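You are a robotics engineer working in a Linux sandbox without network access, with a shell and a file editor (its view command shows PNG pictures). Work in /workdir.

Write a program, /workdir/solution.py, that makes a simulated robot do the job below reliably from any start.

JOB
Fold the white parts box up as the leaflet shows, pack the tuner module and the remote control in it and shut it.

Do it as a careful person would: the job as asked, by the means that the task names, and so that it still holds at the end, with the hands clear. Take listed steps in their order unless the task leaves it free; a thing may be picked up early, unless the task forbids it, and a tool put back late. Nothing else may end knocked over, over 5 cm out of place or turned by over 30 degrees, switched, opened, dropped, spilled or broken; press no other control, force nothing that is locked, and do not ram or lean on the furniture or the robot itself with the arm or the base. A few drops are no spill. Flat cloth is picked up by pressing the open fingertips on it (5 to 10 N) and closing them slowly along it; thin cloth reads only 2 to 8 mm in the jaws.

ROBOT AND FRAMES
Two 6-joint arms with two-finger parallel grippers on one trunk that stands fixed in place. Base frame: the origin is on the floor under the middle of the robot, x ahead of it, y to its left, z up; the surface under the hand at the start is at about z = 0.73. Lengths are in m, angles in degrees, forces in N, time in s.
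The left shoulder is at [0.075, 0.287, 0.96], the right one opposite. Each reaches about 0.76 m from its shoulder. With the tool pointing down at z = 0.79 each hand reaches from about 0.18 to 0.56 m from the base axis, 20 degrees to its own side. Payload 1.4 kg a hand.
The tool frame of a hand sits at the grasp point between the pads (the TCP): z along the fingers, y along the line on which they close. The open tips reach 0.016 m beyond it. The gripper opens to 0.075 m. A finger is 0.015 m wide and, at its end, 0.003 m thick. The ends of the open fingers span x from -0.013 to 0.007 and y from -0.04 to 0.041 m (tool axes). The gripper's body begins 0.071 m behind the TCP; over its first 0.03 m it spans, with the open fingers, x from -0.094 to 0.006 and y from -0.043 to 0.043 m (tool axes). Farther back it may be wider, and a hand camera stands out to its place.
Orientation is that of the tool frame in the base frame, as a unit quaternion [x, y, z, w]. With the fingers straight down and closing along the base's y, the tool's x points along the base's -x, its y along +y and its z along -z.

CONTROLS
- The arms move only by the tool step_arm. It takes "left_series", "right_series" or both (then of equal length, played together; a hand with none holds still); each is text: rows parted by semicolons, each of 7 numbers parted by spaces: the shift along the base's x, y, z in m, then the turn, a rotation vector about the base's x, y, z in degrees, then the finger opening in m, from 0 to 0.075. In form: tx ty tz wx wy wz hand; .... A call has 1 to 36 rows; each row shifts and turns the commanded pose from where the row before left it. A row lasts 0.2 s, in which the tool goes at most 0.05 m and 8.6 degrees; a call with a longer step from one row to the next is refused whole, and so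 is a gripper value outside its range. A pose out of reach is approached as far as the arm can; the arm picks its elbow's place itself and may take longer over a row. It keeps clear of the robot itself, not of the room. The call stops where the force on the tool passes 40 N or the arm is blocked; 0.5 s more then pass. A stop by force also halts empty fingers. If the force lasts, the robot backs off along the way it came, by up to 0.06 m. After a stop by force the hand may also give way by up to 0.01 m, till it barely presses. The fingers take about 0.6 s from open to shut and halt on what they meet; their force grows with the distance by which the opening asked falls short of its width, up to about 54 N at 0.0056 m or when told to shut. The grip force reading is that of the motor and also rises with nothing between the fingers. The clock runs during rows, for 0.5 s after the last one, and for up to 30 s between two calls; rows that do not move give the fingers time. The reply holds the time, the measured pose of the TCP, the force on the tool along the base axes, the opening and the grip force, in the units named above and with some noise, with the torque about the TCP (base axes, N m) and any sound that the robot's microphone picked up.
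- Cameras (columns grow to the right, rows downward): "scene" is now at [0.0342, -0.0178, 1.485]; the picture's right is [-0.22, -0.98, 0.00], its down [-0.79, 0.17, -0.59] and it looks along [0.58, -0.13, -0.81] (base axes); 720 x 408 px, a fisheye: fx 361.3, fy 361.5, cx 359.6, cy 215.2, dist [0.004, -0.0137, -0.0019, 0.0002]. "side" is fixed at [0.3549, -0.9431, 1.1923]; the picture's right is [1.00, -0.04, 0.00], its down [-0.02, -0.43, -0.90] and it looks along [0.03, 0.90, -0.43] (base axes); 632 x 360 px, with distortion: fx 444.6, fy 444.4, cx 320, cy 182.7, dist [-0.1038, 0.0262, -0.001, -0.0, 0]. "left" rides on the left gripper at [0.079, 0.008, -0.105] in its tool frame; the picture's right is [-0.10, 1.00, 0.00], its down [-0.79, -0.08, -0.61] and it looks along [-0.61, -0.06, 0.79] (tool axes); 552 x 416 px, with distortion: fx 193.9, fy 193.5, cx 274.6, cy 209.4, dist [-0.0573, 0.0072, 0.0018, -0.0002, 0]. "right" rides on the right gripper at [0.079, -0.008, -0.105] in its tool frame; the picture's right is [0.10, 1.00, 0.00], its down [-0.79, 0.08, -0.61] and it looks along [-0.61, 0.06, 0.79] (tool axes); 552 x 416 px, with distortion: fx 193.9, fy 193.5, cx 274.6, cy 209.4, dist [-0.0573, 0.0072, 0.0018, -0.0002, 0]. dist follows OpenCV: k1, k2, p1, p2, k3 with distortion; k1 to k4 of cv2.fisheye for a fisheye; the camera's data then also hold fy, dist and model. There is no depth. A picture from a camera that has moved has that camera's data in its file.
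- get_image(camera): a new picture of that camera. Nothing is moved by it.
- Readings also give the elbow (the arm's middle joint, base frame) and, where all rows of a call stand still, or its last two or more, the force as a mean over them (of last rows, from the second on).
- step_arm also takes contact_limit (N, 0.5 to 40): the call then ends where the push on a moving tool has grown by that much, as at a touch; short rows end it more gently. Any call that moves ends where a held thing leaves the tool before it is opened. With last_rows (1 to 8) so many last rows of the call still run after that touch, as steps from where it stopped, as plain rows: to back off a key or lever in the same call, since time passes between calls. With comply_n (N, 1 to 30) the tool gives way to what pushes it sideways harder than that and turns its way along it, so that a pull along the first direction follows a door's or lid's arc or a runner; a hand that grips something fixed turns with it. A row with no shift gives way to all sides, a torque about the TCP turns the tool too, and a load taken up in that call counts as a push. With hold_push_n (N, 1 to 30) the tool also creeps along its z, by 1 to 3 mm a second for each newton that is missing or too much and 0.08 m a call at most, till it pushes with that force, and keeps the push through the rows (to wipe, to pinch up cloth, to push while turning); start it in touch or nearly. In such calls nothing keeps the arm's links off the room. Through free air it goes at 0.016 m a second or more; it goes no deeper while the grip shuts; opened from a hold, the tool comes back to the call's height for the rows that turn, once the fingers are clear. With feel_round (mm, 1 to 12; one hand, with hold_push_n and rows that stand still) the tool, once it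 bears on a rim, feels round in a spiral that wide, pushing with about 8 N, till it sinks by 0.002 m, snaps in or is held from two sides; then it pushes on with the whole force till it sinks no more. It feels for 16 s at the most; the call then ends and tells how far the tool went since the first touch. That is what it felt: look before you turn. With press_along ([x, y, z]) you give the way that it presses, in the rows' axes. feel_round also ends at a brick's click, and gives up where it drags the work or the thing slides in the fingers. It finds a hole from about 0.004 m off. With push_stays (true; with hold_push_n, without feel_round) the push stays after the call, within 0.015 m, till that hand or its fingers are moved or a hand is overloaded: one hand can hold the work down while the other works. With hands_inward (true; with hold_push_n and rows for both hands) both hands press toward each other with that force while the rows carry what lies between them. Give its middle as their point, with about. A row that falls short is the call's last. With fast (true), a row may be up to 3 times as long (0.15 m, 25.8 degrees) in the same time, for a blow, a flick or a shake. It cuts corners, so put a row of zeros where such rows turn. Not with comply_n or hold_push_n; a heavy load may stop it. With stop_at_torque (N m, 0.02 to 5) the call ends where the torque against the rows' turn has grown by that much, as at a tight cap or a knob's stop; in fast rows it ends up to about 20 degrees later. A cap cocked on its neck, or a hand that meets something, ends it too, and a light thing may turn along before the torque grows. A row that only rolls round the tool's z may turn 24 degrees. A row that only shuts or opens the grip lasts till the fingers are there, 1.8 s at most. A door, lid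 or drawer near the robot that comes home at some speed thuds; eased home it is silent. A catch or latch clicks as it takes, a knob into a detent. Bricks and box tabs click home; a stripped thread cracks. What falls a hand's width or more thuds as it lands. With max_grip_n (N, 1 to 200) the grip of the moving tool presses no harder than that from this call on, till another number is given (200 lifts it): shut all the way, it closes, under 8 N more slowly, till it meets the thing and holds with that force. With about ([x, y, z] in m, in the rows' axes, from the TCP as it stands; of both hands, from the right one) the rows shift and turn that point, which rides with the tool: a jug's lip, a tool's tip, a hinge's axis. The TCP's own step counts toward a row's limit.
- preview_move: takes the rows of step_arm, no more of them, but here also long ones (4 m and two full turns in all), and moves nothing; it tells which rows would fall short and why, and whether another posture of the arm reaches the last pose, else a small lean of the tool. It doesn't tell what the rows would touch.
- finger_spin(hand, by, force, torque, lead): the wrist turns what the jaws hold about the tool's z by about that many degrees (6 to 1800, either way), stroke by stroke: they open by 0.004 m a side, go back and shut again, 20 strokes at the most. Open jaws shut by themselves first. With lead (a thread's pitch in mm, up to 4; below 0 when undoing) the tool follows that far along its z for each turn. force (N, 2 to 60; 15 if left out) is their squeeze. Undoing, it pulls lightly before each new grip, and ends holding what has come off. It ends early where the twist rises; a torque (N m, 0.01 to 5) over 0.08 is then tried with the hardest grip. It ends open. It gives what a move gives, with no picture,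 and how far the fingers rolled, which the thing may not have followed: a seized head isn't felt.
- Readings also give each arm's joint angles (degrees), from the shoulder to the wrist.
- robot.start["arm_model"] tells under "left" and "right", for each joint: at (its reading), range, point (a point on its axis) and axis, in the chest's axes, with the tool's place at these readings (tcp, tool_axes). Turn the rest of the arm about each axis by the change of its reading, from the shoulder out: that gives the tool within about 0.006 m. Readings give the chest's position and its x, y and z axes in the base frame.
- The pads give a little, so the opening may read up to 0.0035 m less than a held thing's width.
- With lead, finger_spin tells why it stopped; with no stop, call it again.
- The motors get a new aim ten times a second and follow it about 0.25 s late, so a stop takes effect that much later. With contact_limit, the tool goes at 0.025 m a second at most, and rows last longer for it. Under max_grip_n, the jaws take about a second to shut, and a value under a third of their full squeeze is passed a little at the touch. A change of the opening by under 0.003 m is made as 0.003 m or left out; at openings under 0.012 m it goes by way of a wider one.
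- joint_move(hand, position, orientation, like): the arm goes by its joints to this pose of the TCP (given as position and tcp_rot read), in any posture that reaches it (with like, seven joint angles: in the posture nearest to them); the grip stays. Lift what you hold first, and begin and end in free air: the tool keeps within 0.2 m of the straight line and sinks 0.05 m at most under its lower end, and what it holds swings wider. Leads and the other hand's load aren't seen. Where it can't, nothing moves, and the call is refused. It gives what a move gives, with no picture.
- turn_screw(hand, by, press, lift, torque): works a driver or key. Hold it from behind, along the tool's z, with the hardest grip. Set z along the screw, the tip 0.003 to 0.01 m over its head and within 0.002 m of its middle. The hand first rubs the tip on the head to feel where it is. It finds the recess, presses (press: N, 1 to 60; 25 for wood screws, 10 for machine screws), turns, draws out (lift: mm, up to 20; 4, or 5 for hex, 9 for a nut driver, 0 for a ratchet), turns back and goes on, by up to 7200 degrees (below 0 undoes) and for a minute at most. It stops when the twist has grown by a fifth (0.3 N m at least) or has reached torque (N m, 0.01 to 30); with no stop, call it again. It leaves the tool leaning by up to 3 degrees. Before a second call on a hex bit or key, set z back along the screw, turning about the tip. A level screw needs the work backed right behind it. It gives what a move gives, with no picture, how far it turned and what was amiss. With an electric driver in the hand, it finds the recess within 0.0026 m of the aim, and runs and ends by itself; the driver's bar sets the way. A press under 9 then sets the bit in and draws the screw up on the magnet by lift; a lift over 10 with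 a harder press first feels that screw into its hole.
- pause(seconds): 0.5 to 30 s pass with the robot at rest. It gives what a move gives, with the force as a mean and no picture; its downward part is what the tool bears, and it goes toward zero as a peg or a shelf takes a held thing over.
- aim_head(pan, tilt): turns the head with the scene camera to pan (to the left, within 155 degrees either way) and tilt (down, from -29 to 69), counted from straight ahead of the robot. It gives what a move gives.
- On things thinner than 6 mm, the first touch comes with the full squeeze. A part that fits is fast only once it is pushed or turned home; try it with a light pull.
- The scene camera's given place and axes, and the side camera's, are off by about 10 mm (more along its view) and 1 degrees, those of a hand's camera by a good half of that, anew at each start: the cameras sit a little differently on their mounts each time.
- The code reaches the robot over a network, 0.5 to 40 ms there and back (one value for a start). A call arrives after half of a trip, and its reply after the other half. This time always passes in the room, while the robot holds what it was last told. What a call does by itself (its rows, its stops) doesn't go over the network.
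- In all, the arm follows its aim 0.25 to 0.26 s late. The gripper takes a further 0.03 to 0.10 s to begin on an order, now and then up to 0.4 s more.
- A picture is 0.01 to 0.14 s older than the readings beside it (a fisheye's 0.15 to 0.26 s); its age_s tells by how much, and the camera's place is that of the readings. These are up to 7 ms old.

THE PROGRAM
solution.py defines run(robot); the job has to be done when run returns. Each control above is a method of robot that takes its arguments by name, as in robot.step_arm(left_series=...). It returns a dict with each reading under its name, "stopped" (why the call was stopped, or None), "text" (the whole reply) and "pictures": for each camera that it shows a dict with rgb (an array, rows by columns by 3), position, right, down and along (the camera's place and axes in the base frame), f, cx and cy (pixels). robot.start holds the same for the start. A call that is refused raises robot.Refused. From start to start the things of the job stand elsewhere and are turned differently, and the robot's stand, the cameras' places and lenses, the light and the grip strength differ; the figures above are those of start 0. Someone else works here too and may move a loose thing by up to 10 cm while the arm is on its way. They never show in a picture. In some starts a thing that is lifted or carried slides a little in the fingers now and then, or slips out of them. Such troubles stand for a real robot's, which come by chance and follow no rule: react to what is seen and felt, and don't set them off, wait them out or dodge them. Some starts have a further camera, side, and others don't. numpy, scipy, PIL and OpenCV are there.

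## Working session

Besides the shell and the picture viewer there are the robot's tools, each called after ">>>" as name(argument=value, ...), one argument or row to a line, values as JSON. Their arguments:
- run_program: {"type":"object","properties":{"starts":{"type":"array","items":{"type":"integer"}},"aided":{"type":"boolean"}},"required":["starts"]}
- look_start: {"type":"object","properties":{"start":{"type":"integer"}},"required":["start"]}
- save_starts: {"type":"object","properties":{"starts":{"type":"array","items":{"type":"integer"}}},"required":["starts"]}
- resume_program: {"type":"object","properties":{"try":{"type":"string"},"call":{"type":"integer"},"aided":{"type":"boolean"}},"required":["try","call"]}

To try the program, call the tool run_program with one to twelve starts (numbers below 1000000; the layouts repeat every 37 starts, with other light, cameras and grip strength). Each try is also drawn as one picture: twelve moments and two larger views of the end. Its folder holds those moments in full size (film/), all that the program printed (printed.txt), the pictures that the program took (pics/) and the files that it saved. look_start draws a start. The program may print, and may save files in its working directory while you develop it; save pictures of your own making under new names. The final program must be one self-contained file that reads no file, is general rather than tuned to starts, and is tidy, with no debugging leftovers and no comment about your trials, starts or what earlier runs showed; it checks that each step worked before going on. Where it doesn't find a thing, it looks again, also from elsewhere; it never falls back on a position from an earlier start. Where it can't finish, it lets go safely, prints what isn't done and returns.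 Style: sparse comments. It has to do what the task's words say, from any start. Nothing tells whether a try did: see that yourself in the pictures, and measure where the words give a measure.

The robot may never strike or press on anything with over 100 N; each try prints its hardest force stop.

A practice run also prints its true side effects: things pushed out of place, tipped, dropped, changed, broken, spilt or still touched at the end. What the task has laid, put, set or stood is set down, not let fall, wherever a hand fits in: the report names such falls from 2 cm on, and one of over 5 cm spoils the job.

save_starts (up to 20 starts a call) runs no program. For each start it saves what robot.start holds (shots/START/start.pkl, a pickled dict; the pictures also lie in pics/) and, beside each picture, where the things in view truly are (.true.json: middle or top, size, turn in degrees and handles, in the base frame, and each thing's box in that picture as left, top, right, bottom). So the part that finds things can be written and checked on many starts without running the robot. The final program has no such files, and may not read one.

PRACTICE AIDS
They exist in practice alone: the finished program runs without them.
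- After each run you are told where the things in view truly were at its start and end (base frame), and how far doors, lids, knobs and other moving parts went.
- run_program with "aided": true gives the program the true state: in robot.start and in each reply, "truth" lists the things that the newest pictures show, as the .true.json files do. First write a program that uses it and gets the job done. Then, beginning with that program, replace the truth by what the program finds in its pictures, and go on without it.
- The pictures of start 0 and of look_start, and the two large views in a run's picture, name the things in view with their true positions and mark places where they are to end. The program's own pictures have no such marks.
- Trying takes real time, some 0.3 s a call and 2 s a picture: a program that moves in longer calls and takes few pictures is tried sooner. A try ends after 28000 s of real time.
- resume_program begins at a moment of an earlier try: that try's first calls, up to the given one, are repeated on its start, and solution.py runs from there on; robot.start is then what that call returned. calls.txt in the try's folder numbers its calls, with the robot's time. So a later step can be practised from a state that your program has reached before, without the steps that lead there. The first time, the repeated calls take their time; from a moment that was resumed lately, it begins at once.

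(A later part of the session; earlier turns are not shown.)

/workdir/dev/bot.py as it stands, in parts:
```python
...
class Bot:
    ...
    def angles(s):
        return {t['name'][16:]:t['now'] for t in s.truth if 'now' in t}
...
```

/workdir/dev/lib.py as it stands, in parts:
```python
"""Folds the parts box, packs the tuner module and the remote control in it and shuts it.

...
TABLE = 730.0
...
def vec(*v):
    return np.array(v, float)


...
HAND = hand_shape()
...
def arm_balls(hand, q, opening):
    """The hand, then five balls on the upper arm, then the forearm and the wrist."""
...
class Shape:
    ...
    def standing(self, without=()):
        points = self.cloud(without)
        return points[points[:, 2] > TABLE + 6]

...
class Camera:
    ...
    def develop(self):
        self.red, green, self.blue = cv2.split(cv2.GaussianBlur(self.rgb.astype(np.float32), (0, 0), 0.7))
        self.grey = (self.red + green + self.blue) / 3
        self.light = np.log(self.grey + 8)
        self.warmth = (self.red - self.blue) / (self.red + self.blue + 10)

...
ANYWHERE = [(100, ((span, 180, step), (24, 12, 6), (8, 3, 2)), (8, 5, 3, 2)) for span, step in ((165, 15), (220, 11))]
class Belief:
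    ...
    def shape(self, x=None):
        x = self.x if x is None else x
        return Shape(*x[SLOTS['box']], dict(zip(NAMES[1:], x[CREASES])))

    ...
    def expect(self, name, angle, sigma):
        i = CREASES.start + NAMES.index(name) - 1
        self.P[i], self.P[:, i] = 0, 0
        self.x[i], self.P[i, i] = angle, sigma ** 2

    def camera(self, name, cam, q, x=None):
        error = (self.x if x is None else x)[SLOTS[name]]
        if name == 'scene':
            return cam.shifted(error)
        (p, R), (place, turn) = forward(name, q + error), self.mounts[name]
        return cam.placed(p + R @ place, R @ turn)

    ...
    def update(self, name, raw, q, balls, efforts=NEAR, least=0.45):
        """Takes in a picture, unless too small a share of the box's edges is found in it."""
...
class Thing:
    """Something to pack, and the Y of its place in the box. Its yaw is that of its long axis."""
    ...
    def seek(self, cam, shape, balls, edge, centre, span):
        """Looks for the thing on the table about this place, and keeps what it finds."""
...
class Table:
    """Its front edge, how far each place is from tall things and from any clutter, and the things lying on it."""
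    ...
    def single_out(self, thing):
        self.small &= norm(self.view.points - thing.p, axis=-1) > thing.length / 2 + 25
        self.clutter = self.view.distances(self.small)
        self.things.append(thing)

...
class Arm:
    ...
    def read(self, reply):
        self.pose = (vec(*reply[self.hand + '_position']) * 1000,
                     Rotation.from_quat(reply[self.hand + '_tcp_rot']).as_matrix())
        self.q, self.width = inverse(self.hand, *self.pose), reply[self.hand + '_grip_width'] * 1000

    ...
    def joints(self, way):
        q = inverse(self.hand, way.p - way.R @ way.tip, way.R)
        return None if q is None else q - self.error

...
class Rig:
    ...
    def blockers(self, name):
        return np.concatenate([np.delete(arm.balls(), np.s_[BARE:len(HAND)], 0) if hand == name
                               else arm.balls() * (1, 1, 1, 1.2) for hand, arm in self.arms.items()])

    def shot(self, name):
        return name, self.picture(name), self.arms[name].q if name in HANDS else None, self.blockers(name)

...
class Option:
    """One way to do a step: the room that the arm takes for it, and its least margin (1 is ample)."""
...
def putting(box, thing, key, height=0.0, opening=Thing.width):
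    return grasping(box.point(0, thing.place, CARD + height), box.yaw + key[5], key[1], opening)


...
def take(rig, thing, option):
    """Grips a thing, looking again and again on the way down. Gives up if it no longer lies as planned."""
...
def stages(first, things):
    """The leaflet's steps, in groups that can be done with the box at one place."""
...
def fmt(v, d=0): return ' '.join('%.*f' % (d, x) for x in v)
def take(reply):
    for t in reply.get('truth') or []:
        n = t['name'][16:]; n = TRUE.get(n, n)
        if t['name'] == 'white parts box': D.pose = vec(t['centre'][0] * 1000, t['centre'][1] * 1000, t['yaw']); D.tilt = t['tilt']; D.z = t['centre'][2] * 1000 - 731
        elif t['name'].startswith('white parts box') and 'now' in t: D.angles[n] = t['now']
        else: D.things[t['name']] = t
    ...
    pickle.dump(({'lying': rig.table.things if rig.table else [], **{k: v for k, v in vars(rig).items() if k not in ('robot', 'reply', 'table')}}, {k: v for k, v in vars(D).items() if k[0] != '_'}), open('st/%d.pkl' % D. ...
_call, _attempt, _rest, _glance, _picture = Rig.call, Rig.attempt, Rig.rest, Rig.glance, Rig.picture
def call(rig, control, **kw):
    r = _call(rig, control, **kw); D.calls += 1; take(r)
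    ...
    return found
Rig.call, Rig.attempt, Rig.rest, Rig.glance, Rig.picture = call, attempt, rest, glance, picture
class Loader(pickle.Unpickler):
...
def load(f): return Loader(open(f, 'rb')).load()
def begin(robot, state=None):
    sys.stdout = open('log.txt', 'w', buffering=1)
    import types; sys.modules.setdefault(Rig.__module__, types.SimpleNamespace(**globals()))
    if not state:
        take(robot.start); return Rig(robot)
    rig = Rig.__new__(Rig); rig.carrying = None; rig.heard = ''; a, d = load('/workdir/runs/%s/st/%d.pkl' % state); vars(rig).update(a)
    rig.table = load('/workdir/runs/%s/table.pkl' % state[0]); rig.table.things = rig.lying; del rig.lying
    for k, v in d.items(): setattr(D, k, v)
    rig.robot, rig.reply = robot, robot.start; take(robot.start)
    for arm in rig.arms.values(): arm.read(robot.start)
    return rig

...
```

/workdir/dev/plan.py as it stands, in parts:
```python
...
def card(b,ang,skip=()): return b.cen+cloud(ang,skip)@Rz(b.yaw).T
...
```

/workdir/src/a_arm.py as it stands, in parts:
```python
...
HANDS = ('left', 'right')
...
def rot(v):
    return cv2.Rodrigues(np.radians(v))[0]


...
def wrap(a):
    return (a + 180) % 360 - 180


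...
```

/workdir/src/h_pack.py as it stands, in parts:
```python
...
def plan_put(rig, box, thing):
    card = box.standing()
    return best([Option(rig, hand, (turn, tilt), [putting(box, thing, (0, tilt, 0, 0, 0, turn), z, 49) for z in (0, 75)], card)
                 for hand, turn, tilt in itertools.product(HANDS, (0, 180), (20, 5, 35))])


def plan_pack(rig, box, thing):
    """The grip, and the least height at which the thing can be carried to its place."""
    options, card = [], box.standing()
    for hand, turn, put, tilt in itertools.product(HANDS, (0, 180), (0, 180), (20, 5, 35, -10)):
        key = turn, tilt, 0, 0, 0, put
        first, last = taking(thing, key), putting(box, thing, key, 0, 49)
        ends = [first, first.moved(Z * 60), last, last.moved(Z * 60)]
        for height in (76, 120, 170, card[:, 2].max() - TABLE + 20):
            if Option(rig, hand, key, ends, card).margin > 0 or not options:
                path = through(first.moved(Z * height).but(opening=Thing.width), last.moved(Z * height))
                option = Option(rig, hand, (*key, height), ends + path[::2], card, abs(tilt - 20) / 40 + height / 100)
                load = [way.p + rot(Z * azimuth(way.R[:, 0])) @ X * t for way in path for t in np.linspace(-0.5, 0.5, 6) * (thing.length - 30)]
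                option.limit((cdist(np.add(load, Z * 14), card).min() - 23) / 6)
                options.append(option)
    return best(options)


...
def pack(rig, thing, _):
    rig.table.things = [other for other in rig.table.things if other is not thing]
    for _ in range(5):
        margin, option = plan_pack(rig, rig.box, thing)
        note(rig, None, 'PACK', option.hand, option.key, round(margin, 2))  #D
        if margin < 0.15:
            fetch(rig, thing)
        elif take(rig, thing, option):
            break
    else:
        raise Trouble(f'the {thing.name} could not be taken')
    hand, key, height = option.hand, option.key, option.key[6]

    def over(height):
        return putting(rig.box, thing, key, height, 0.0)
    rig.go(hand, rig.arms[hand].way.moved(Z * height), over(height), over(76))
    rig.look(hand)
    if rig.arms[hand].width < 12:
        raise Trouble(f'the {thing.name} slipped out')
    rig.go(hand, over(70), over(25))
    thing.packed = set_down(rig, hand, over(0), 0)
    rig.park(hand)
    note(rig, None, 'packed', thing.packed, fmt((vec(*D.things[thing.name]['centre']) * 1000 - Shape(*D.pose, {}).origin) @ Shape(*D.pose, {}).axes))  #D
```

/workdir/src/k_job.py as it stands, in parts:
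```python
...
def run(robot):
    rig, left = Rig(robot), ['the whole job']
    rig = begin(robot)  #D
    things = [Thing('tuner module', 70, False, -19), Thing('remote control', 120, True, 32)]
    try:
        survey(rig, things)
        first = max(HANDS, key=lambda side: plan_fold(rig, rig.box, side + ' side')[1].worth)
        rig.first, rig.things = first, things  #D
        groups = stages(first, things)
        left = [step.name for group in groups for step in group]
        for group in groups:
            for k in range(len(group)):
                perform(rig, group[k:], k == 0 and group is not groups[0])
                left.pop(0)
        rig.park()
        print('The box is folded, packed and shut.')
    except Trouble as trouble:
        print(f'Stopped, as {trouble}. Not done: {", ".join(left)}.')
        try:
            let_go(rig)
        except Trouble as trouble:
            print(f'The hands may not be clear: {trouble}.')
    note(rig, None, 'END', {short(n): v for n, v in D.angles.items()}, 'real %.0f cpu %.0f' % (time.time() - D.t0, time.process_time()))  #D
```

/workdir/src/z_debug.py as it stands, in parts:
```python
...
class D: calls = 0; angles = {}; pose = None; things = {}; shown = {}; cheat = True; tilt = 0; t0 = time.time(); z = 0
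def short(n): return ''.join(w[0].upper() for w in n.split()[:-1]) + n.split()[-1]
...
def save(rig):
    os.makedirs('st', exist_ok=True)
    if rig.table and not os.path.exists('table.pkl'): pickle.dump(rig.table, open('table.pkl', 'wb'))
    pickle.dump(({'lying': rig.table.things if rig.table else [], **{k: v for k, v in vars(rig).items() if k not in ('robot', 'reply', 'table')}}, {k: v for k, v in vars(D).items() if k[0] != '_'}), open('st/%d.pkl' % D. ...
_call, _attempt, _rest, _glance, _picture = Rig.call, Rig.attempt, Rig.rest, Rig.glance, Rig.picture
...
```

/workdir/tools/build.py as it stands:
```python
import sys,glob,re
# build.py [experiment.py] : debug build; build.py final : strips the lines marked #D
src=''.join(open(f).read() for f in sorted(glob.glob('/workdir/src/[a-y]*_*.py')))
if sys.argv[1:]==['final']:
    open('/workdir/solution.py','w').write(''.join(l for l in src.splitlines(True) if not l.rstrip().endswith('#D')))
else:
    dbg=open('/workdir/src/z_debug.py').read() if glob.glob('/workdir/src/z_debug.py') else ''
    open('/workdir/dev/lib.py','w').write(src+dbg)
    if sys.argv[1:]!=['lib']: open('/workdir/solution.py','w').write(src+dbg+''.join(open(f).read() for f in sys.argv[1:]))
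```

```bash
cd /workdir && python - <<'E'
s=open('src/z_debug.py').read()
i=s.index("Rig.call, Rig.attempt, Rig.rest, Rig.glance, Rig.picture\ndef call")
j=s.index("Rig.call, Rig.attempt, Rig.rest, Rig.glance, Rig.picture = call, attempt")
s=s[:i]+s[j:]
s=s.replace('def take(reply)','def take_truth(reply)').replace('take(r)','take_truth(r)').replace('take(robot.start)','take_truth(robot.start)')
open('src/z_debug.py','w').write(s)
E
python - <<'E'
import re,glob,collections
c=collections.Counter()
for f in glob.glob('/workdir/src/*.py'):
    for m in re.finditer(r'^(?:def|class) (\w+)|^([A-Z_]+) =',open(f).read(),re.M): c[m[1] or m[2]]+=1
print([k for k,v in c.items() if v>1])
E
python tools/build.py lib; cat > /tmp/q.py <<'E'
import sys; sys.path.insert(0,'/workdir/dev')
from lib import *
import glob
d=sorted(glob.glob('runs/060_*'))[0]
P=load(sorted(glob.glob(d+'/p_*scene.pkl'))[0]); cam=P['cam']; cam.develop(); B=P['belief']
rig=Rig.__new__(Rig); a,_=load(d+'/st/1.pkl'); vars(rig).update(a); rig.belief=B; rig.failed=set()
for arm in rig.arms.values(): arm.belief=B
B.update('scene',cam,None,P['balls'],ANYWHERE); c=B.camera('scene',cam,None)
things=[Thing('tuner module',70,False,-19),Thing('remote control',120,True,32)]
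rig.table=Table(c,B.shape(),P['balls'])
for th in things: th.seek(c,B.shape(),P['balls'],rig.table.edge,vec(450,0,TABLE),680); rig.table.single_out(th)
for g in stages('left',things)[:4]:
    for st in g:
        for n,v in st.usual.items(): B.expect(n,v,1)
B.x[18:21]=398,-5,179
box=rig.box; card=box.standing()
for th in things:
  for turn in (0,180):
    for tilt in (20,5,35):
      for z in (0,75):
        w=putting(box,th,(0,tilt,0,0,0,turn),z,49); q=rig.arms['right'].joints(w)
        if q is None: continue
        b=arm_balls('right',q,49)[:len(HAND)]; D_=cdist(b[:,:3],card); g=D_.min(1)-b[:,3]; i=g.argmin()
        print(th.name[:5],turn,tilt,z,'gap %.1f'%g[i],HAND[i],fmt((card[D_[i].argmin()]-box.origin)@box.axes),fmt(q), '%.2f'%Option(rig,'right',(),[w],[]).margin)
E
python /tmp/q.py
```

```text
[]Traceback (most recent call last):
  File "/tmp/q.py", line 2, in <module>
    from lib import *
  File "/workdir/dev/lib.py", line 2071, in <module>
    _call, _attempt, _rest, _glance, _picture = Rig.call, Rig.attempt, Rig.rest, Rig.glance, Rig.picture = call, attempt, rest, glance, picture
                                                                                                           ^^^^
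NameError: name 'call' is not defined. Did you mean: 'all'?
```

```bash
cd /workdir && python - <<'E'
s=open('src/z_debug.py').read()
old="_call, _attempt, _rest, _glance, _picture = Rig.call, Rig.attempt, Rig.rest, Rig.glance, Rig.picture = call, attempt, rest, glance, picture\n"
new='''_call, _attempt, _rest, _glance, _picture = Rig.call, Rig.attempt, Rig.rest, Rig.glance, Rig.picture
def call(rig, control, **kw):
    r = _call(rig, control, **kw); D.calls += 1; take_truth(r)
    extra = [l[:170] for l in r['text'].split('\\n') if 'left_position' in r and not l.startswith(('left_', 'right_', 'time', 'chest', 'head', 'left joints', 'right joints', 'stops so far'))]
    if extra: print('  ', D.calls, '>>', extra, [fmt(r[h + '_force']) for h in HANDS] if r['stopped'] else '')
    return r
def attempt(rig, *a, **k): r = _attempt(rig, *a, **k); save(rig); return r
def rest(rig, hand): _rest(rig, hand); save(rig)
def picture(rig, name):
    cam = _picture(rig, name); c = copy.copy(cam); del c.red, c.blue, c.grey, c.light, c.warmth
    pickle.dump(dict(cam=c, name=name, q={h: a.q for h, a in rig.arms.items()}, width={h: a.width for h, a in rig.arms.items()}, belief=rig.belief, balls=rig.blockers(name), angles=dict(D.angles), pose=D.pose, things=D.things), open('p_%03d_%s.pkl' % (D.calls, name), 'wb'))
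    D.last = cam; return cam
def glance(rig, shot, *a, **kw):
    name = shot[0]; found = _glance(rig, shot, *a, **kw)
    if D.pose is None: return found
    d = rig.belief.x[18:21] - D.pose; d[2] = wrap(d[2]); A = rig.box.angles
    bad = {short(n): '%.0f/%.0f' % (A[n], v) for n, v in D.angles.items() if abs(A[n] - v) > 5.5 and n not in ('top', 'inner')}
    if abs(A['top'] + A['inner'] - D.angles.get('top', 0) - D.angles.get('inner', 0)) > 6: bad['roll'] = '%.0f+%.0f' % (A['top'], A['inner'])
    if not found or bad or abs(d[:2]).max() > 12 or abs(d[2]) > 4 or name == 'scene':
        print('  ', D.calls, 'VISION', name, found, '%.2f' % rig.belief.share, fmt(d, 1), bad)
    return found
def note_thing(rig, th, name, found):
    T = D.things.get(th.name)
    if T and th.p is not None:
        e = (th.p - vec(*T['centre']) * 1000) @ rot(Z * (T['yaw'] + 90))
        print('  ', D.calls, 'SEEN', th.name[:6], name, found, '%.2f' % th.score, 'at', fmt(th.p[:2]), 'err', fmt(e[:2]), '%.0f' % (wrap(2 * (th.yaw - T['yaw'] - 90)) / 2), 'z %.0f tilt %.0f' % (T['centre'][2] * 1000 - 738, T['tilt']))
    else: print('  ', D.calls, 'SEEN', th.name[:6], name, found, '%.2f' % th.score)
Rig.call, Rig.attempt, Rig.rest, Rig.glance, Rig.picture = call, attempt, rest, glance, picture
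'''
assert old in s
open('src/z_debug.py','w').write(s.replace(old,new))
E
python tools/build.py lib; python /tmp/q.py; cd /workdir; git status 2>&1 | head -2
```

```text
tuner 0 20 0 gap 1.8 [ -4.    8.8 -40.   11.    1. ] 12 -65 61 44 50 87 29 104 43 1.20
tuner 0 20 75 gap 27.0 [ 2.   3.2 11.   4.   1. ] 0 -65 61 44 42 82 42 104 43 1.20
tuner 0 5 0 gap 1.5 [ -4.    8.8 -40.   11.    1. ] -6 -65 61 40 60 66 50 93 41 1.20
tuner 0 5 75 gap 26.4 [ 2.   3.2 11.   4.   1. ] -6 -65 61 40 54 60 62 93 41 1.20
tuner 0 35 0 gap 1.9 [ -4.    8.8 -40.   11.    1. ] 20 -65 57 49 44 103 9 116 44 1.20
tuner 0 35 75 gap 27.3 [ 2.   3.2 11.   4.   1. ] 0 -65 61 49 34 99 23 116 44 1.20
tuner 180 20 0 gap 1.8 [ -4.   -8.8 -40.   11.   -1. ] -12 -65 61 42 63 61 71 77 -139 -3.12
tuner 180 20 75 gap 27.0 [ 2.  -3.2 11.   4.  -1. ] 0 -65 61 42 57 54 83 77 -139 -3.12
tuner 180 5 0 gap 1.5 [ -4.   -8.8 -40.   11.   -1. ] 6 -65 61 46 51 84 48 86 -133 -2.52
tuner 180 5 75 gap 26.4 [ 2.  -3.2 11.   4.  -1. ] 6 -65 61 46 44 79 61 86 -133 -2.52
remot 0 20 0 gap 10.6 [-29.   -7.2 -22.    9.   -1. ] -39 68 48 39 43 100 22 103 38 1.20
remot 0 20 75 gap 46.6 [-2.  -3.2 11.   4.  -1. ] -42 68 52 39 34 95 35 103 38 1.20
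remot 0 5 0 gap -0.3 [-29.   -7.2 -22.    9.   -1. ] -39 68 48 35 53 81 42 93 36 1.20
remot 0 5 75 gap 34.2 [-78.  -10.4 -58.   13.   -1. ] -83 108 138 35 46 75 55 93 36 1.20
remot 0 35 0 gap 6.9 [ -4.   -8.8 -40.   11.   -1. ] 39 68 48 44 38 115 1 114 39 1.20
remot 0 35 75 gap 48.9 [-2.  -3.2 11.   4.  -1. ] -42 68 52 44 27 111 16 114 39 1.20
remot 180 20 0 gap 10.6 [-29.    7.2 -22.    9.    1. ] 39 68 48 37 55 76 65 78 -144 -3.60
remot 180 20 75 gap 46.6 [-2.   3.2 11.   4.   1. ] 42 68 52 37 48 71 77 78 -144 -3.60
remot 180 5 0 gap -0.3 [-29.    7.2 -22.    9.    1. ] 39 68 48 41 45 96 43 87 -138 -3.01
remot 180 5 75 gap 34.2 [-78.   10.4 -58.   13.    1. ] 83 108 138 41 36 92 56 87 -138 -3.01
remot 180 35 0 gap 6.9 [ -4.    8.8 -40.   11.    1. ] -39 68 48 33 72 46 92 71 -151 -4.29
remot 180 35 75 gap 48.9 [-2.   3.2 11.   4.   1. ] 42 68 52 33 67 39 104 71 -151 -4.29
bash: line 296: git: command not found
```

```bash
cd /workdir && python - <<'E'
s=open('src/h_pack.py').read()
s=s.replace("putting(box, thing, (0, tilt, 0, 0, 0, turn), z, 49)","putting(box, thing, (0, tilt, 0, 0, 0, turn), z)").replace("putting(box, thing, key, 0, 49)","putting(box, thing, key)")
s=s.replace("rig.table.things = [other for other in rig.table.things if other is not thing]","rig.table.things = [lying for lying in rig.table.things if lying is not thing]")
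open('src/h_pack.py','w').write(s)
s=open('src/k_job.py').read()
s=s.replace("False, -19), Thing('remote control', 120, True, 32)","False, -17), Thing('remote control', 120, True, 33)")
open('src/k_job.py','w').write(s)
E
sed -i "s/False,-19),Thing('remote control',120,True,32)/False,-17),Thing('remote control',120,True,33)/" /tmp/p.py
python tools/build.py exp/full.py; export OMP_NUM_THREADS=1; python /tmp/p.py
```

```text
37 e250 465 -6 153 right | 0.9 1.0 | [398 -5 179] 1.1 1.0 1.0 1.0 1.0 1.0 1.2 1.0 | 1.0 1.0 1.2 1.0 1.2 | 0.3 0.1 | 0.6 (0.6 t20 h76) 0.9 (0.9 t20 h227) 1.0 22s
41 e245 430 8 353 left | 1.2 1.0 | [398 5 361] 1.1 1.0 1.0 1.0 1.0 1.0 1.2 1.0 | 1.0 1.0 1.2 1.0 1.2 | 0.3 0.1 | 0.6 (0.6 t20 h227) 0.9 (0.9 t20 h76) 1.0 22s
47 e205 459 46 146 right | 0.6 1.0 | [383 20 179] 1.0 1.0 1.0 1.0 1.0 1.0 1.2 1.0 | 0.7 0.9 1.2 1.0 1.2 | 0.4 0.1 | 0.6 (0.6 t5 h76) 0.9 (0.6 t35 h227) 1.0 23s
49 e200 338 159 215 left | 1.2 1.0 | [398 145 179] 0.8 1.0 1.0 1.0 1.0 1.0 1.2 0.7 | 1.0 1.0 0.7 1.0 0.5 | [368 120 179] 0.2 0.1 | [398 -5 179] 0.6 (0.6 t20 h76) 0.9 (-9.0 t20 h76) F(0.0 (180, 20, 0, 40.0, 0) (30, 100, -25)) 1.0 53s
50 e335 493 67 163 right | [428 -5 163] 0.5 1.0 | [398 -5 179] 1.1 1.0 1.0 1.0 1.0 1.0 1.2 1.0 | [443 -5 179] 0.5 1.0 1.1 1.0 1.2 | 0.3 0.1 | 0.6 (0.6 t20 h76) 0.9 (-9.0 t20 h76) F(0.4 (180, 20, 0, 0, 8) (150, 140, -25)) 1.0 23s
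55 e350 504 61 193 right | [443 70 193] 0.7 1.0 | [428 45 179] 0.7 0.8 1.0 1.0 1.0 1.0 1.2 1.0 | [458 70 179] 0.5 1.0 0.5 1.0 1.1 | [413 -5 179] 0.3 0.2 | 0.6 (-9.0 t20 h76) F(0.4 (180, 45, 20, 15.0, 0) (210, 140, 0)) 0.9 (0.6 t35 h227) 1.0 22s
60 e190 322 -4 342 right | 1.2 1.0 | [398 5 361] 1.0 1.0 1.0 1.0 1.0 1.0 1.2 1.0 | 1.2 1.0 1.0 1.0 1.2 | 0.3 0.1 | 0.6 (-3.4 t20 h76) F(0.4 (180, -10, -20, 0, 8) (0, 140, 25)) 0.9 (0.9 t20 h76) 1.0 21s
63 e255 423 31 170 right | 1.1 1.0 | [398 -5 179] 1.1 1.0 1.0 1.0 1.0 1.0 1.2 1.0 | 1.0 1.0 1.2 1.0 1.2 | 0.3 0.1 | 0.6 (0.6 t20 h76) 0.9 (-9.0 t20 h76) F(0.4 (180, 35, 35, 0, 0) (180, 140, 25)) 1.0 20s
64 e190 376 -76 3 right | 1.2 1.0 | 0.5 0.9 1.0 1.0 1.0 1.0 1.2 0.8 | 1.2 1.0 0.5 0.9 1.2 | [398 -20 1] 0.4 0.1 | 0.6 (0.6 t20 h227) 0.9 (0.9 t20 h76) 1.0 22s
68 e205 365 188 356 right | 1.2 1.0 | [413 105 361] 0.7 1.0 1.0 1.0 1.0 1.0 1.1 1.0 | [398 5 361] 1.2 1.0 1.0 1.0 1.2 | 0.3 0.1 | 0.6 (0.6 t20 h227) 0.9 (0.1 t20 h76) F(0.4 (180, 20, -20, 0, 0) (330, 25, 25)) 1.0 20s
71 e185 304 12 334 right | 1.2 1.0 | [398 5 361] 1.0 1.0 0.8 1.0 1.0 1.0 1.2 1.0 | 1.2 1.0 1.0 1.0 1.2 | 0.3 0.1 | 0.6 (-4.4 t20 h76) F(0.4 (180, -10, -35, 0, 8) (330, 140, 25)) 0.9 (0.9 t20 h76) 1.0 22s
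73 e195 324 27 26 right | 1.2 1.0 | [398 5 1] 1.0 1.0 1.0 1.0 1.0 1.0 1.2 1.0 | 1.2 1.0 1.0 1.0 1.2 | 0.3 0.1 | 0.6 (0.6 t20 h227) 0.9 (0.9 t20 h76) 1.0 21s
```

>>> run_program(
  starts=[37,41,55,71],
  aided=true,
)

```text
start 37: the program ran to its end; ended at 1308 s after 701 calls; force stops 0; side effects: none; picture: runs/061_start37/film.png
truly, at the start (base frame, m): white parts box middle [0.469, -0.008, 0.731], turned 152.0 degrees; tuner module middle [0.459, 0.279, 0.738], turned -118.0 degrees; white parts box inside top [0.468, -0.009, 0.733], turned 152.0 degrees; remote control middle [0.363, -0.421, 0.738], turned -89.0 degrees; white parts box right side middle [0.357, 0.05, 0.731], turned to -0.0 degrees (shut 90.0, open 0.0); white parts box right lid wing middle [0.275, -0.132, 0.731], turned to 0.0 degrees (shut 90.0, open 0.0); white parts box right back ear middle [0.312, -0.036, 0.731], turned to 0.0 degrees (shut 90.0, open 0.0); white parts box lid middle [0.378, -0.182, 0.731], turned to 0.0 degrees (shut 90.0, open 0.0); white parts box lid flap middle [0.336, -0.262, 0.731], turned to -0.0 degrees (shut 90.0, open 0.0); white parts box right front ear middle [0.403, 0.137, 0.731], turned to -0.0 degrees (shut 90.0, open 0.0); white parts box back wall middle [0.422, -0.097, 0.731], turned to -0.0 degrees (shut 90.0, open 0.0); white parts box left lid wing middle [0.477, -0.237, 0.731], turned to 0.0 degrees (shut 90.0, open 0.0); white parts box front wall middle [0.515, 0.082, 0.731], turned to -0.0 degrees (shut 90.0, open 0.0); white parts box left back ear middle [0.535, -0.152, 0.731], turned to 0.0 degrees (shut 90.0, open 0.0); white parts box wall top middle [0.53, 0.11, 0.731], turned to -0.0 degrees (shut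 90.0, open 0.0); white parts box inner wall middle [0.545, 0.139, 0.731], turned to -0.0 degrees (shut 90.0, open 0.0)
truly, at the end (base frame, m): white parts box middle [0.402, 0.055, 0.731], turned 177.0 degrees; tuner module middle [0.389, 0.071, 0.741], turned -94.0 degrees; white parts box inside top [0.402, 0.053, 0.733], turned 177.0 degrees; remote control middle [0.395, 0.016, 0.741], turned -93.0 degrees; white parts box right front ear middle [0.282, 0.142, 0.759], turned to -65.8 degrees (shut 90.0, open 0.0); white parts box wall top middle [0.406, 0.123, 0.79], turned to 79.2 degrees (shut 90.0, open 0.0); white parts box lid flap middle [0.395, -0.071, 0.922], turned to 54.0 degrees (shut 90.0, open 0.0); white parts box front wall middle [0.406, 0.126, 0.761], turned to 89.6 degrees (shut 90.0, open 0.0); white parts box lid middle [0.395, -0.072, 0.839], turned to 29.6 degrees (shut 90.0, open 0.0); white parts box inner wall middle [0.405, 0.119, 0.762], turned to 100.0 degrees (shut 90.0, open 0.0); white parts box right lid wing middle [0.308, -0.047, 0.847], turned to 100.7 degrees (shut 90.0, open 0.0); green magnet ring middle [0.338, -0.586, 0.745], turned -78.0 degrees; white parts box right side middle [0.304, 0.06, 0.761], turned to 87.2 degrees (shut 90.0, open 0.0); white parts box left front ear middle [0.473, 0.119, 0.761], turned to 89.6 degrees (shut 90.0, open 0.0); spacer ring middle [0.438, -0.585, 0.745], turned -90.0 degrees; white parts box left lid wing middle [0.491, -0.057, 0.847], turned to 82.1 degrees (shut 90.0, open 0.0)
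truly, parts that move: white parts box right side turns from 90 (shut) to 0 (open) degrees: -0 at the start, -0 to 159.7 on the way, 87.2 at the end; white parts box right lid wing turns from 90 (shut) to 0 (open) degrees: 0 at the start, 0 to 170 on the way, 100.7 at the end; white parts box right back ear turns from 90 (shut) to 0 (open) degrees: 0 at the start, -140 to 0.1 on the way, -82.5 at the end; white parts box lid turns from 90 (shut) to 0 (open) degrees: 0 at the start, -0.5 to 59 on the way, 29.6 at the end; white parts box lid flap turns from 90 (shut) to 0 (open) degrees: -0 at the start, -0 to 106.4 on the way, 54 at the end; white parts box right front ear turns from 90 (shut) to 0 (open) degrees: -0 at the start, -73.8 to -0 on the way, -65.8 at the end; white parts box back wall turns from 90 (shut) to 0 (open) degrees: -0 at the start, -0.6 to 90.7 on the way, 47 at the end; white parts box left lid wing turns from 90 (shut) to 0 (open) degrees: 0 at the start, 0 to 170.7 on the way, 82.1 at the end

start 41: the program ran to its end; ended at 1097 s after 568 calls; force stops 0; side effects: none; picture: runs/061_start41/film.png
truly, at the start (base frame, m): white parts box middle [0.436, 0.011, 0.731], turned -7.0 degrees; tuner module middle [0.457, 0.448, 0.738], turned 76.0 degrees; white parts box inside top [0.436, 0.013, 0.733], turned -7.0 degrees; remote control middle [0.334, -0.262, 0.738], turned -118.0 degrees; white parts box left back ear middle [0.324, 0.124, 0.731], turned to 0.0 degrees (shut 90.0, open 0.0); white parts box left lid wing middle [0.348, 0.223, 0.731], turned to 0.0 degrees (shut 90.0, open 0.0); white parts box left front ear middle [0.299, -0.07, 0.731], turned to -0.0 degrees (shut 90.0, open 0.0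); white parts box left side middle [0.311, 0.027, 0.731], turned to 0.0 degrees (shut 90.0, open 0.0); white parts box back wall middle [0.449, 0.111, 0.731], turned to -0.0 degrees (shut 90.0, open 0.0); white parts box lid middle [0.461, 0.206, 0.731], turned to -0.0 degrees (shut 90.0, open 0.0); white parts box front wall middle [0.423, -0.089, 0.731], turned to -0.0 degrees (shut 90.0, open 0.0); white parts box wall top middle [0.419, -0.121, 0.731], turned to -0.0 degrees (shut 90.0, open 0.0); white parts box inner wall middle [0.415, -0.153, 0.731], turned to -0.0 degrees (shut 90.0, open 0.0); white parts box lid flap middle [0.472, 0.296, 0.731], turned to -0.0 degrees (shut 90.0, open 0.0); white parts box right lid wing middle [0.574, 0.195, 0.731], turned to 0.0 degrees (shut 90.0, open 0.0); white parts box right back ear middle [0.573, 0.092, 0.731], turned to 0.0 degrees (shut 90.0, open 0.0)
truly, at the end (base frame, m): white parts box middle [0.401, 0.0, 0.731], turned 1.0 degrees; tuner module middle [0.388, -0.02, 0.741], turned 85.0 degrees; white parts box inside top [0.401, 0.002, 0.733], turned 1.0 degrees; remote control middle [0.391, 0.033, 0.741], turned -88.0 degrees; green magnet ring middle [0.338, -0.436, 0.745], turned -78.0 degrees; blue magnet ring middle [0.338, -0.502, 0.745], turned -78.0 degrees; spacer ring middle [0.438, -0.435, 0.745], turned -90.0 degrees; red magnet ring middle [0.433, -0.5, 0.745], turned -105.0 degrees; ring board middle [0.388, -0.535, 0.737], turned -90.0 degrees; spacer ring middle [0.343, -0.569, 0.745], turned -90.0 degrees; white parts box left front ear middle [0.336, -0.07, 0.761], turned to 89.6 degrees (shut 90.0, open 0.0); white parts box wall top middle [0.403, -0.068, 0.79], turned to 81.4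 degrees (shut 90.0, open 0.0); white parts box left back ear middle [0.333, 0.067, 0.761], turned to 89.9 degrees (shut 90.0, open 0.0); green magnet ring middle [0.433, -0.568, 0.745], turned -105.0 degrees; white parts box front wall middle [0.403, -0.072, 0.761], turned to 89.6 degrees (shut 90.0, open 0.0); white parts box back wall middle [0.4, 0.073, 0.761], turned to 88.0 degrees (shut 90.0, open 0.0)
truly, parts that move: white parts box left back ear turns from 90 (shut) to 0 (open) degrees: 0 at the start, -33.3 to 164 on the way, 89.9 at the end; white parts box left lid wing turns from 90 (shut) to 0 (open) degrees: 0 at the start, 0 to 167.4 on the way, 98.8 at the end; white parts box left front ear turns from 90 (shut) to 0 (open) degrees: -0 at the start, -33 to 151 on the way, 89.6 at the end; white parts box left side turns from 90 (shut) to 0 (open) degrees: 0 at the start, 0 to 149.9 on the way, 89.7 at the end; white parts box back wall turns from 90 (shut) to 0 (open) degrees: -0 at the start, -0.1 to 90.4 on the way, 88 at the end; white parts box lid turns from 90 (shut) to 0 (open) degrees: -0 at the start, -0.1 to 94.2 on the way, 94.2 at the end; white parts box front wall turns from 90 (shut) to 0 (open) degrees: -0 at the start, -0.2 to 89.9 on the way, 89.6 at the end; white parts box wall top turns from 90 (shut) to 0 (open) degrees: -0 at the start, -0.1 to 97 on the way, 81.4 at the end

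start 55: the program ran to its end; ended at 1020 s after 489 calls; force stops 0; side effects: none; picture: runs/061_start55/film.png
truly, at the start (base frame, m): white parts box middle [0.503, 0.069, 0.731], turned -166.0 degrees; tuner module middle [0.682, 0.457, 0.738], turned -112.0 degrees; white parts box inside top [0.503, 0.067, 0.733], turned -166.0 degrees; remote control middle [0.593, -0.29, 0.738], turned 64.0 degrees; green magnet ring middle [0.438, -0.486, 0.745], turned -78.0 degrees; blue magnet ring middle [0.438, -0.552, 0.745], turned -78.0 degrees; spacer ring middle [0.443, -0.619, 0.745], turned -90.0 degrees; ring board middle [0.488, -0.585, 0.737], turned -90.0 degrees; spacer ring middle [0.538, -0.485, 0.745], turned -90.0 degrees; red magnet ring middle [0.533, -0.55, 0.745], turned -105.0 degrees; red magnet ring middle [0.438, -0.686, 0.745], turned -78.0 degrees; green magnet ring middle [0.533, -0.618, 0.745], turned -105.0 degrees; blue magnet ring middle [0.533, -0.684, 0.745], turned -105.0 degrees; magnet carrier middle [0.678, -0.5, 0.751], turned -90.0 degrees; yoke clamp middle [0.678, -0.58, 0.734], turned -90.0 degrees; white parts box inner wall middle [0.464, 0.229, 0.731], turned to -0.0 degrees (shut 90.0, open 0.0)
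truly, at the end (base frame, m): white parts box middle [0.639, 0.321, 0.731], turned -151.0 degrees; tuner module middle [0.682, 0.461, 0.738], turned -108.0 degrees; white parts box inside top [0.64, 0.32, 0.733], turned -151.0 degrees; remote control middle [0.593, -0.29, 0.738], turned 64.0 degrees; white parts box right front ear middle [0.494, 0.323, 0.76], turned to -82.0 degrees (shut 90.0, open 0.0); green magnet ring middle [0.438, -0.486, 0.745], turned -78.0 degrees; blue magnet ring middle [0.438, -0.552, 0.745], turned -78.0 degrees; white parts box right side middle [0.555, 0.274, 0.761], turned to 89.4 degrees (shut 90.0, open 0.0); spacer ring middle [0.538, -0.485, 0.745], turned -90.0 degrees; white parts box wall top middle [0.606, 0.381, 0.79], turned to 79.9 degrees (shut 90.0, open 0.0); white parts box right back ear middle [0.564, 0.197, 0.76], turned to -82.6 degrees (shut 90.0, open 0.0); white parts box front wall middle [0.604, 0.384, 0.761], turned to 89.6 degrees (shut 90.0, open 0.0); white parts box inner wall middle [0.608, 0.378, 0.762], turned to 99.3 degrees (shut 90.0, open 0.0); spacer ring middle [0.443, -0.619, 0.745], turned -90.0 degrees; red magnet ring middle [0.533, -0.55, 0.745], turned -105.0 degrees; ring board middle [0.488, -0.585, 0.737], turned -90.0 degrees
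truly, parts that move: white parts box inner wall turns from 90 (shut) to 0 (open) degrees: -0 at the start, -0 to 109.1 on the way, 99.3 at the end; white parts box right front ear turns from 90 (shut) to 0 (open) degrees: -0 at the start, -140 to -0 on the way, -82 at the end; white parts box wall top turns from 90 (shut) to 0 (open) degrees: -0 at the start, -0 to 96.9 on the way, 79.9 at the end; white parts box right lid wing turns from 90 (shut) to 0 (open) degrees: 0 at the start, 0 to 170.2 on the way, 100.7 at the end; white parts box front wall turns from 90 (shut) to 0 (open) degrees: -0 at the start, -0.2 to 89.9 on the way, 89.6 at the end; white parts box lid flap turns from 90 (shut) to 0 (open) degrees: -0 at the start, -0 to 42.7 on the way, 40.2 at the end; white parts box right back ear turns from 90 (shut) to 0 (open) degrees: 0 at the start, -140.1 to 0.1 on the way, -82.6 at the end; white parts box back wall turns from 90 (shut) to 0 (open) degrees: -0 at the start, -0.8 to 86 on the way, 37.6 at the end

start 71: the program ran to its end; ended at 1009 s after 539 calls; force stops 0; side effects: none; picture: runs/061_start71/film.png
truly, at the start (base frame, m): white parts box middle [0.309, 0.012, 0.731], turned -26.0 degrees; tuner module middle [0.259, 0.376, 0.738], turned -97.0 degrees; white parts box inside top [0.31, 0.014, 0.733], turned -26.0 degrees; remote control middle [0.366, -0.325, 0.738], turned -78.0 degrees; white parts box right front ear middle [0.378, -0.131, 0.731], turned to -0.0 degrees (shut 90.0, open 0.0); white parts box right side middle [0.421, -0.044, 0.731], turned to -0.0 degrees (shut 90.0, open 0.0); white parts box front wall middle [0.264, -0.078, 0.731], turned to -0.0 degrees (shut 90.0,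 open 0.0); white parts box wall top middle [0.25, -0.107, 0.731], turned to -0.0 degrees (shut 90.0, open 0.0); white parts box left lid wing middle [0.296, 0.241, 0.731], turned to 0.0 degrees (shut 90.0, open 0.0); white parts box lid middle [0.396, 0.188, 0.731], turned to -0.0 degrees (shut 90.0, open 0.0); white parts box inner wall middle [0.235, -0.136, 0.731], turned to -0.0 degrees (shut 90.0, open 0.0); white parts box back wall middle [0.354, 0.102, 0.731], turned to -0.0 degrees (shut 90.0, open 0.0); white parts box left back ear middle [0.24, 0.155, 0.731], turned to 0.0 degrees (shut 90.0, open 0.0); white parts box lid flap middle [0.437, 0.269, 0.731], turned to -0.0 degrees (shut 90.0, open 0.0); white parts box right lid wing middle [0.5, 0.14, 0.731], turned to 0.0 degrees (shut 90.0, open 0.0); white parts box right back ear middle [0.465, 0.044, 0.731], turned to 0.0 degrees (shut 90.0, open 0.0)
truly, at the end (base frame, m): white parts box middle [0.411, -0.104, 0.777], turned 13.0 degrees; tuner module middle [0.364, 0.355, 0.738], turned -85.0 degrees; white parts box inside top [0.41, -0.101, 0.777], turned 13.0 degrees; remote control middle [0.366, -0.325, 0.738], turned -78.0 degrees; white parts box left front ear middle [0.352, -0.151, 0.844], turned to 89.6 degrees (shut 90.0, open 0.0); white parts box front wall middle [0.419, -0.139, 0.845], turned to 89.6 degrees (shut 90.0, open 0.0); white parts box lid flap middle [0.356, 0.143, 0.793], turned to 42.0 degrees (shut 90.0, open 0.0); white parts box inner wall middle [0.418, -0.133, 0.842], turned to 99.3 degrees (shut 90.0, open 0.0); white parts box wall top middle [0.414, -0.119, 0.866], turned to 79.9 degrees (shut 90.0, open 0.0); white parts box left side middle [0.312, -0.107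, 0.8], turned to 88.7 degrees (shut 90.0, open 0.0); white parts box right front ear middle [0.483, -0.123, 0.843], turned to 89.6 degrees (shut 90.0, open 0.0); spacer ring middle [0.338, -0.585, 0.745], turned -90.0 degrees; green magnet ring middle [0.238, -0.586, 0.745], turned -78.0 degrees; white parts box lid middle [0.372, 0.069, 0.752], turned to 17.7 degrees (shut 90.0, open 0.0); white parts box left lid wing middle [0.287, 0.046, 0.773], turned to 99.1 degrees (shut 90.0, open 0.0); white parts box right lid wing middle [0.459, 0.085, 0.773], turned to 99.9 degrees (shut 90.0, open 0.0)
truly, parts that move: white parts box right front ear turns from 90 (shut) to 0 (open) degrees: -0 at the start, -32.1 to 146.4 on the way, 89.6 at the end; white parts box right side turns from 90 (shut) to 0 (open) degrees: -0 at the start, -0 to 149.6 on the way, 91.3 at the end; white parts box front wall turns from 90 (shut) to 0 (open) degrees: -0 at the start, -0.1 to 89.9 on the way, 89.6 at the end; white parts box wall top turns from 90 (shut) to 0 (open) degrees: -0 at the start, -0.1 to 96.4 on the way, 79.9 at the end; white parts box left lid wing turns from 90 (shut) to 0 (open) degrees: 0 at the start, 0 to 167.1 on the way, 99.1 at the end; white parts box lid turns from 90 (shut) to 0 (open) degrees: -0 at the start, -0.3 to 48.3 on the way, 17.7 at the end; white parts box inner wall turns from 90 (shut) to 0 (open) degrees: -0 at the start, -1.6 to 109.2 on the way, 99.3 at the end; white parts box back wall turns from 90 (shut) to 0 (open) degrees: -0 at the start, -0.1 to 85.5 on the way, 39.6 at the end
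```

```bash
cd /workdir && cut -c1-200 runs/061_start37/log.txt | head -90
```

```text
   4 VISION scene True 0.87 -4.2 1.6 0.7 {}
7 table ((250.0), (705.0)) |
   7 SEEN tuner  scene True 0.77 at 465 274 err 7 -1 -0 z 0 tilt 0
   7 SEEN remote scene True 0.63 at 354 -426 err -9 -4 -1 z 0 tilt 0
7 == bend up the right side (right, 45, 1, 12) 0.75 at 464 -10 152 |
17 pinch from 0 inset 11 top 53 end 63 wait 0.0 | r tip 87 47 72 err 2 2 -3 F 1 0 4 g 75.0 | Rside 20
26 pinch from 20 inset 13 top 75 end 57 wait 0.0 | r tip 84 46 73 err 1 1 -2 F 1 0 3 g 75.0 | Rside 30
35 pinch from 31 inset 18 top 93 end 49 wait 0.0 | r tip 79 47 73 err 1 2 -2 F 1 0 4 g 75.0 | Rside 43
44 pinch from 43 inset 25 top 150 end 16 wait 0.0 | r tip 31 45 76 err -1 -0 1 F 0 0 -1 g 74.7 | Rside 66
46 == crease the right side (left, 0, -90, 5, 0) (right, -55 50 3, -90, 10, -45) 1.00 at 456 -12 152 |
55 pressed | l tip 55 -1 21 err -1 -1 -6 F -3 -0 -14 g 0.0 | Rside 160 RBear -74 RFear -74
56 up | l tip 119 1 89 err 2 1 -1 F 1 -1 3 g 0.0 | Rside 94 RBear -40 RFear -40
   58 VISION left True 0.77 -8.9 -5.8 -0.6 {'Rside': '82/94', 'RBear': '-11/-40', 'RFear': '-11/-40'}
60 SHIFT 458 -13 152 -> 398 -5 179 left (right side, 0, -1, 0, 1) 0.6 |
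   64 VISION left True 0.71 -9.1 -5.6 -0.6 {'Rside': '82/94', 'RBear': '-11/-40', 'RFear': '-11/-40'}
66 shifted | l tip 100 -1 36 err -1 -1 1 F 0 0 0 g 2.4 | Rside 81 RFear -32 | box moved -62 11 27 tilt 0
   69 VISION left True 0.72 -7.1 -4.7 -0.5 {'RBear': '-11/-40', 'RFear': '-11/-32'}
69 == bend up the left side (left, 45, 1, 25) 0.86 at 400 -2 179 |
   72 VISION left True 0.76 -7.0 -3.8 -0.5 {'RBear': '-11/-40', 'RFear': '-11/-32'}
   75 VISION left True 0.65 -6.9 -3.5 -0.5 {'RBear': '-10/-40', 'RFear': '-11/-32'}
79 pinch from -0 inset 11 top 52 end 63 wait 0.0 | l tip -88 -46 75 err -2 -1 -0 F -1 1 -1 g 74.4 | Lside 13
   81 VISION left True 0.77 -5.1 -2.9 -0.5 {'RBear': '-10/-40', 'RFear': '-10/-32'}
   84 VISION left True 0.63 -5.6 -3.1 -0.4 {'RBear': '-10/-40', 'RFear': '-10/-32'}
88 pinch from 13 inset 12 top 66 end 60 wait 0.0 | l tip -84 -48 69 err 1 -3 -6 F -0 -1 4 g 75.0 | Lside 23 | box moved -3 0 1 tilt 0
   90 VISION left True 0.76 -4.3 -2.7 -0.9 {'RBear': '-10/-40', 'RFear': '-10/-32'}
   93 VISION left True 0.63 -4.8 -2.9 -0.8 {'RBear': '-10/-40', 'RFear': '-10/-32'}
97 pinch from 23 inset 14 top 80 end 56 wait 0.0 | l tip -81 -47 70 err 1 -2 -5 F -0 -0 3 g 75.0 | Lside 32
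   99 VISION left True 0.79 -3.7 -2.5 -0.3 {'RBear': '-9/-40', 'RFear': '-10/-32'}
   102 VISION left True 0.61 -4.3 -2.7 -0.2 {'RBear': '-9/-40', 'RFear': '-10/-32'}
106 pinch from 32 inset 18 top 93 end 49 wait 0.0 | l tip -77 -47 69 err 1 -2 -6 F -0 -1 4 g 74.7 | Lside 43
   108 VISION left True 0.72 -2.6 -1.2 -0.1 {'RBear': '-9/-40', 'RFear': '-9/-32'}
   111 VISION left True 0.67 -2.7 -1.2 -0.1 {'RBear': '-9/-40', 'RFear': '-9/-32'}
115 pinch from 43 inset 25 top 150 end 16 wait 0.0 | l tip -30 -44 73 err 2 1 -2 F -0 -0 1 g 75.0 | Lside 66
   117 VISION left True 0.66 -2.2 -0.1 -0.5 {'RBear': '-9/-40', 'RFear': '-9/-32'}
117 == crease the left side (left, 45, 90, 5, -25) (right, 55 0 3, -130, 10, 45) 0.89 at 400 3 180 |
   121 VISION right True 0.75 -5.6 -3.2 -0.6 {'RBear': '-8/-40', 'RFear': '-9/-32'}
   125 VISION left True 0.70 -5.1 -3.6 -0.7 {'RBear': '-8/-40', 'RFear': '-8/-32'}
127 pressed | l tip -56 -50 18 err 0 -5 -9 F 4 0 -15 g 0.0 | LBear -28 Lside 146 LFear -26
128 up | l tip -116 -45 85 err 1 -0 -5 F -0 -1 2 g 0.0 | LBear -12 Lside 86 LFear -11
   130 VISION left False 0.57 -5.1 -3.6 -0.7 {'RBear': '-8/-40', 'RFear': '-8/-32'}
   131 VISION scene True 0.62 -6.0 -6.5 -0.8 {'RBear': '-8/-40', 'RFear': '-8/-32'}
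   131 VISION left True 0.59 -6.0 -6.5 -0.8 {'RBear': '-8/-40', 'RFear': '-7/-32'}
133 == fold in the right front ear (left, -1, 41, 3, 0) (right, 0 50 3, -50, 10, -45) 1.00 at 396 -4 179 |
   136 VISION right True 0.67 -6.2 -6.9 -0.7 {'RBear': '-8/-40', 'RFear': '-7/-32'}
   140 VISION left True 0.65 -6.2 -6.9 -0.7 {'RBear': '-8/-40', 'RFear': '-6/-32'}
141 cracked | l tip 54 -79 26 err -5 7 5 F -0 1 -2 g 44.4 | RFear -34
143 top | l tip 74 -35 23 err -3 -3 -1 F -1 3 -5 g 26.7 | Rside 83 RBear -42 RFear -40 | box moved -8 -9 5 tilt 0
145 up | l tip 30 -95 82 err -0 -1 -3 F 1 -1 2 g 57.3 | RFear -38
   147 VISION left True 0.64 -6.7 -5.7 -1.1 {'RBear': '-8/-40', 'RFear': '79/-38'}
149 == fold in the right back ear (right, -1, 41, 3, 0) (left, 0 -50 3, 50, 10, 45) 1.00 at 387 -12 185 |
   153 VISION left True 0.60 -6.4 -5.9 -1.2 {'RBear': '-8/-40', 'RFear': '78/-38'}
   157 VISION right True 0.60 -6.6 -6.9 -1.2 {'RBear': '-8/-40', 'RFear': '78/-38'}
158 cracked | r tip 55 79 24 err -4 -7 3 F 0 -0 -1 g 44.4 |
160 top | r tip 84 31 24 err -5 4 0 F -0 -3 -4 g 15.9 | RBear -37 | box moved -9 6 -5 tilt 0
162 up | r tip 32 96 83 err 2 2 -2 F 0 0 1 g 57.3 | RBear -34 RFear -35 | box moved -3 0 -1 tilt 0
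   164 VISION right True 0.61 -4.9 -8.2 -0.5 {'RBear': '82/-34', 'RFear': '78/-35'}
165 top | r tip 101 43 14 err 13 15 -10 F -3 -7 -9 g 16.8 | Rside 91 RBear -140 RFear -37 | box moved -3 2 -2 tilt 0
167 up | r tip 31 94 82 err 0 0 -3 F 2 3 5 g 56.7 | Rside 93 RBear -83
   169 VISION right True 0.60 -4.6 -9.5 -0.5 {'Rside': '83/93', 'RBear': '81/-83', 'RFear': '78/-37'}
170 top | r tip 101 41 15 err 12 13 -9 F -2 -6 -7 g 21.6 | Rside 90 RBear -140
172 up | r tip 31 95 83 err 0 2 -2 F 1 1 1 g 57.0 | Rside 93 RBear -84
   174 VISION right False 0.58 -4.6 -9.5 0.5 {'Rside': '83/93', 'RBear': '97/-84', 'RFear': '78/-37'}
   175 VISION scene True 0.70 -6.9 -6.5 -0.2 {'Rside': '83/93', 'RBear': '98/-84', 'RFear': '78/-37'}
   175 VISION right True 0.58 -6.9 -6.6 -0.2 {'Rside': '83/93', 'RBear': '81/-84', 'RFear': '78/-37'}
176 top | r tip 101 41 14 err 12 13 -10 F -2 -4 -4 g 21.6 | Rside 90 RBear -140
178 up | r tip 31 95 84 err 0 2 -1 F 0 0 1 g 56.7 | Rside 93 RBear -84 | box moved -1 3 -2 tilt 0
   180 VISION right True 0.59 -6.9 -7.4 -0.2 {'Rside': '83/93', 'RBear': '80/-84', 'RFear': '78/-37'}
181 nudged | r tip 83 29 43 err -14 -1 1 F -2 -1 -0 g 39.9 | Rside 114
182 left | r tip 111 30 86 err -1 -0 1 F 0 -0 -0 g 39.6 | Rside 94
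184 == fold in the right back ear (right, -1, 41, 3, -20) (left, 0 -50 3, 50, 10, 90) 1.00 at 373 -2 175 |
   187 VISION left True 0.63 -7.0 -7.3 -0.3 {'RBear': '83/-84', 'RFear': '79/-37'}
   191 VISION right False 0.58 -7.0 -7.3 -0.3 {'RBear': '83/-84', 'RFear': '79/-37'}
   192 VISION scene True 0.76 -6.7 -7.2 -0.3 {'RBear': '83/-84', 'RFear': '79/-37'}
   192 VISION right True 0.58 -6.6 -7.2 -0.3 {'RBear': '82/-84', 'RFear': '79/-37'}
193 top | r tip 106 29 20 err 18 2 -4 F -3 -1 -3 g 21.3 | Rside 101 RBear -140 | box moved -7 3 -9 tilt 0
195 up | r tip 30 95 83 err -1 1 -2 F 1 1 1 g 57.0 | Rside 94 RBear -84
   197 VISION right False 0.56 0.4 -10.2 8.7 {'Rside': '83/94', 'RBear': '97/-84', 'RFear': '79/-37'}
   198 VISION scene True 0.63 -5.5 -7.2 -0.0 {'Rside': '83/94', 'RBear': '98/-84', 'RFear': '79/-37'}
   198 VISION right True 0.56 -5.8 -7.2 -0.3 {'RBear': '94/-84', 'RFear': '79/-37'}
199 nudged | r tip 83 28 43 err -14 -2 1 F -1 0 1 g 40.2 | Rside 109
200 left | r tip 112 29 86 err -0 -1 1 F -0 0 0 g 39.9 | Rside 94
202 == fold in the left front ear (left, 1, 15, 3, 0) (right, 0 100 3, -130, 10, -90) 1.00 at 367 1 166 |
   206 VISION right True 0.68 -6.0 -7.0 -0.4 {'RBear': '95/-84', 'RFear': '79/-37'}
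   210 VISION left True 0.78 -5.9 -7.1 -0.5 {'RBear': '95/-84', 'RFear': '79/-37'}
211 cracked | l tip -54 -81 19 err 5 5 -2 F 0 1 0 g 44.7 | back 2 Lside 80 LFear 74 | box moved -1 0 0 tilt 2
213 top | l tip -75 -35 23 err 2 -2 -1 F 0 1 -0 g 26.7 | back 0 LFear 146
215 up | l tip -30 -93 82 err 1 0 -3 F 0 -0 0 g 56.7 | LFear 87
   217 VISION left True 0.63 -4.7 -7.1 -0.6 {'RBear': '95/-84', 'RFear': '78/-37'}
219 == fold in the left back ear (right, -1, 41, 3, 0) (left, 0 -50 3, 130, 10, -90) 1.00 at 367 1 165 |
   223 VISION left True 0.67 -5.3 -6.7 -0.5 {'RBear': '95/-84', 'RFear': '78/-37'}
```

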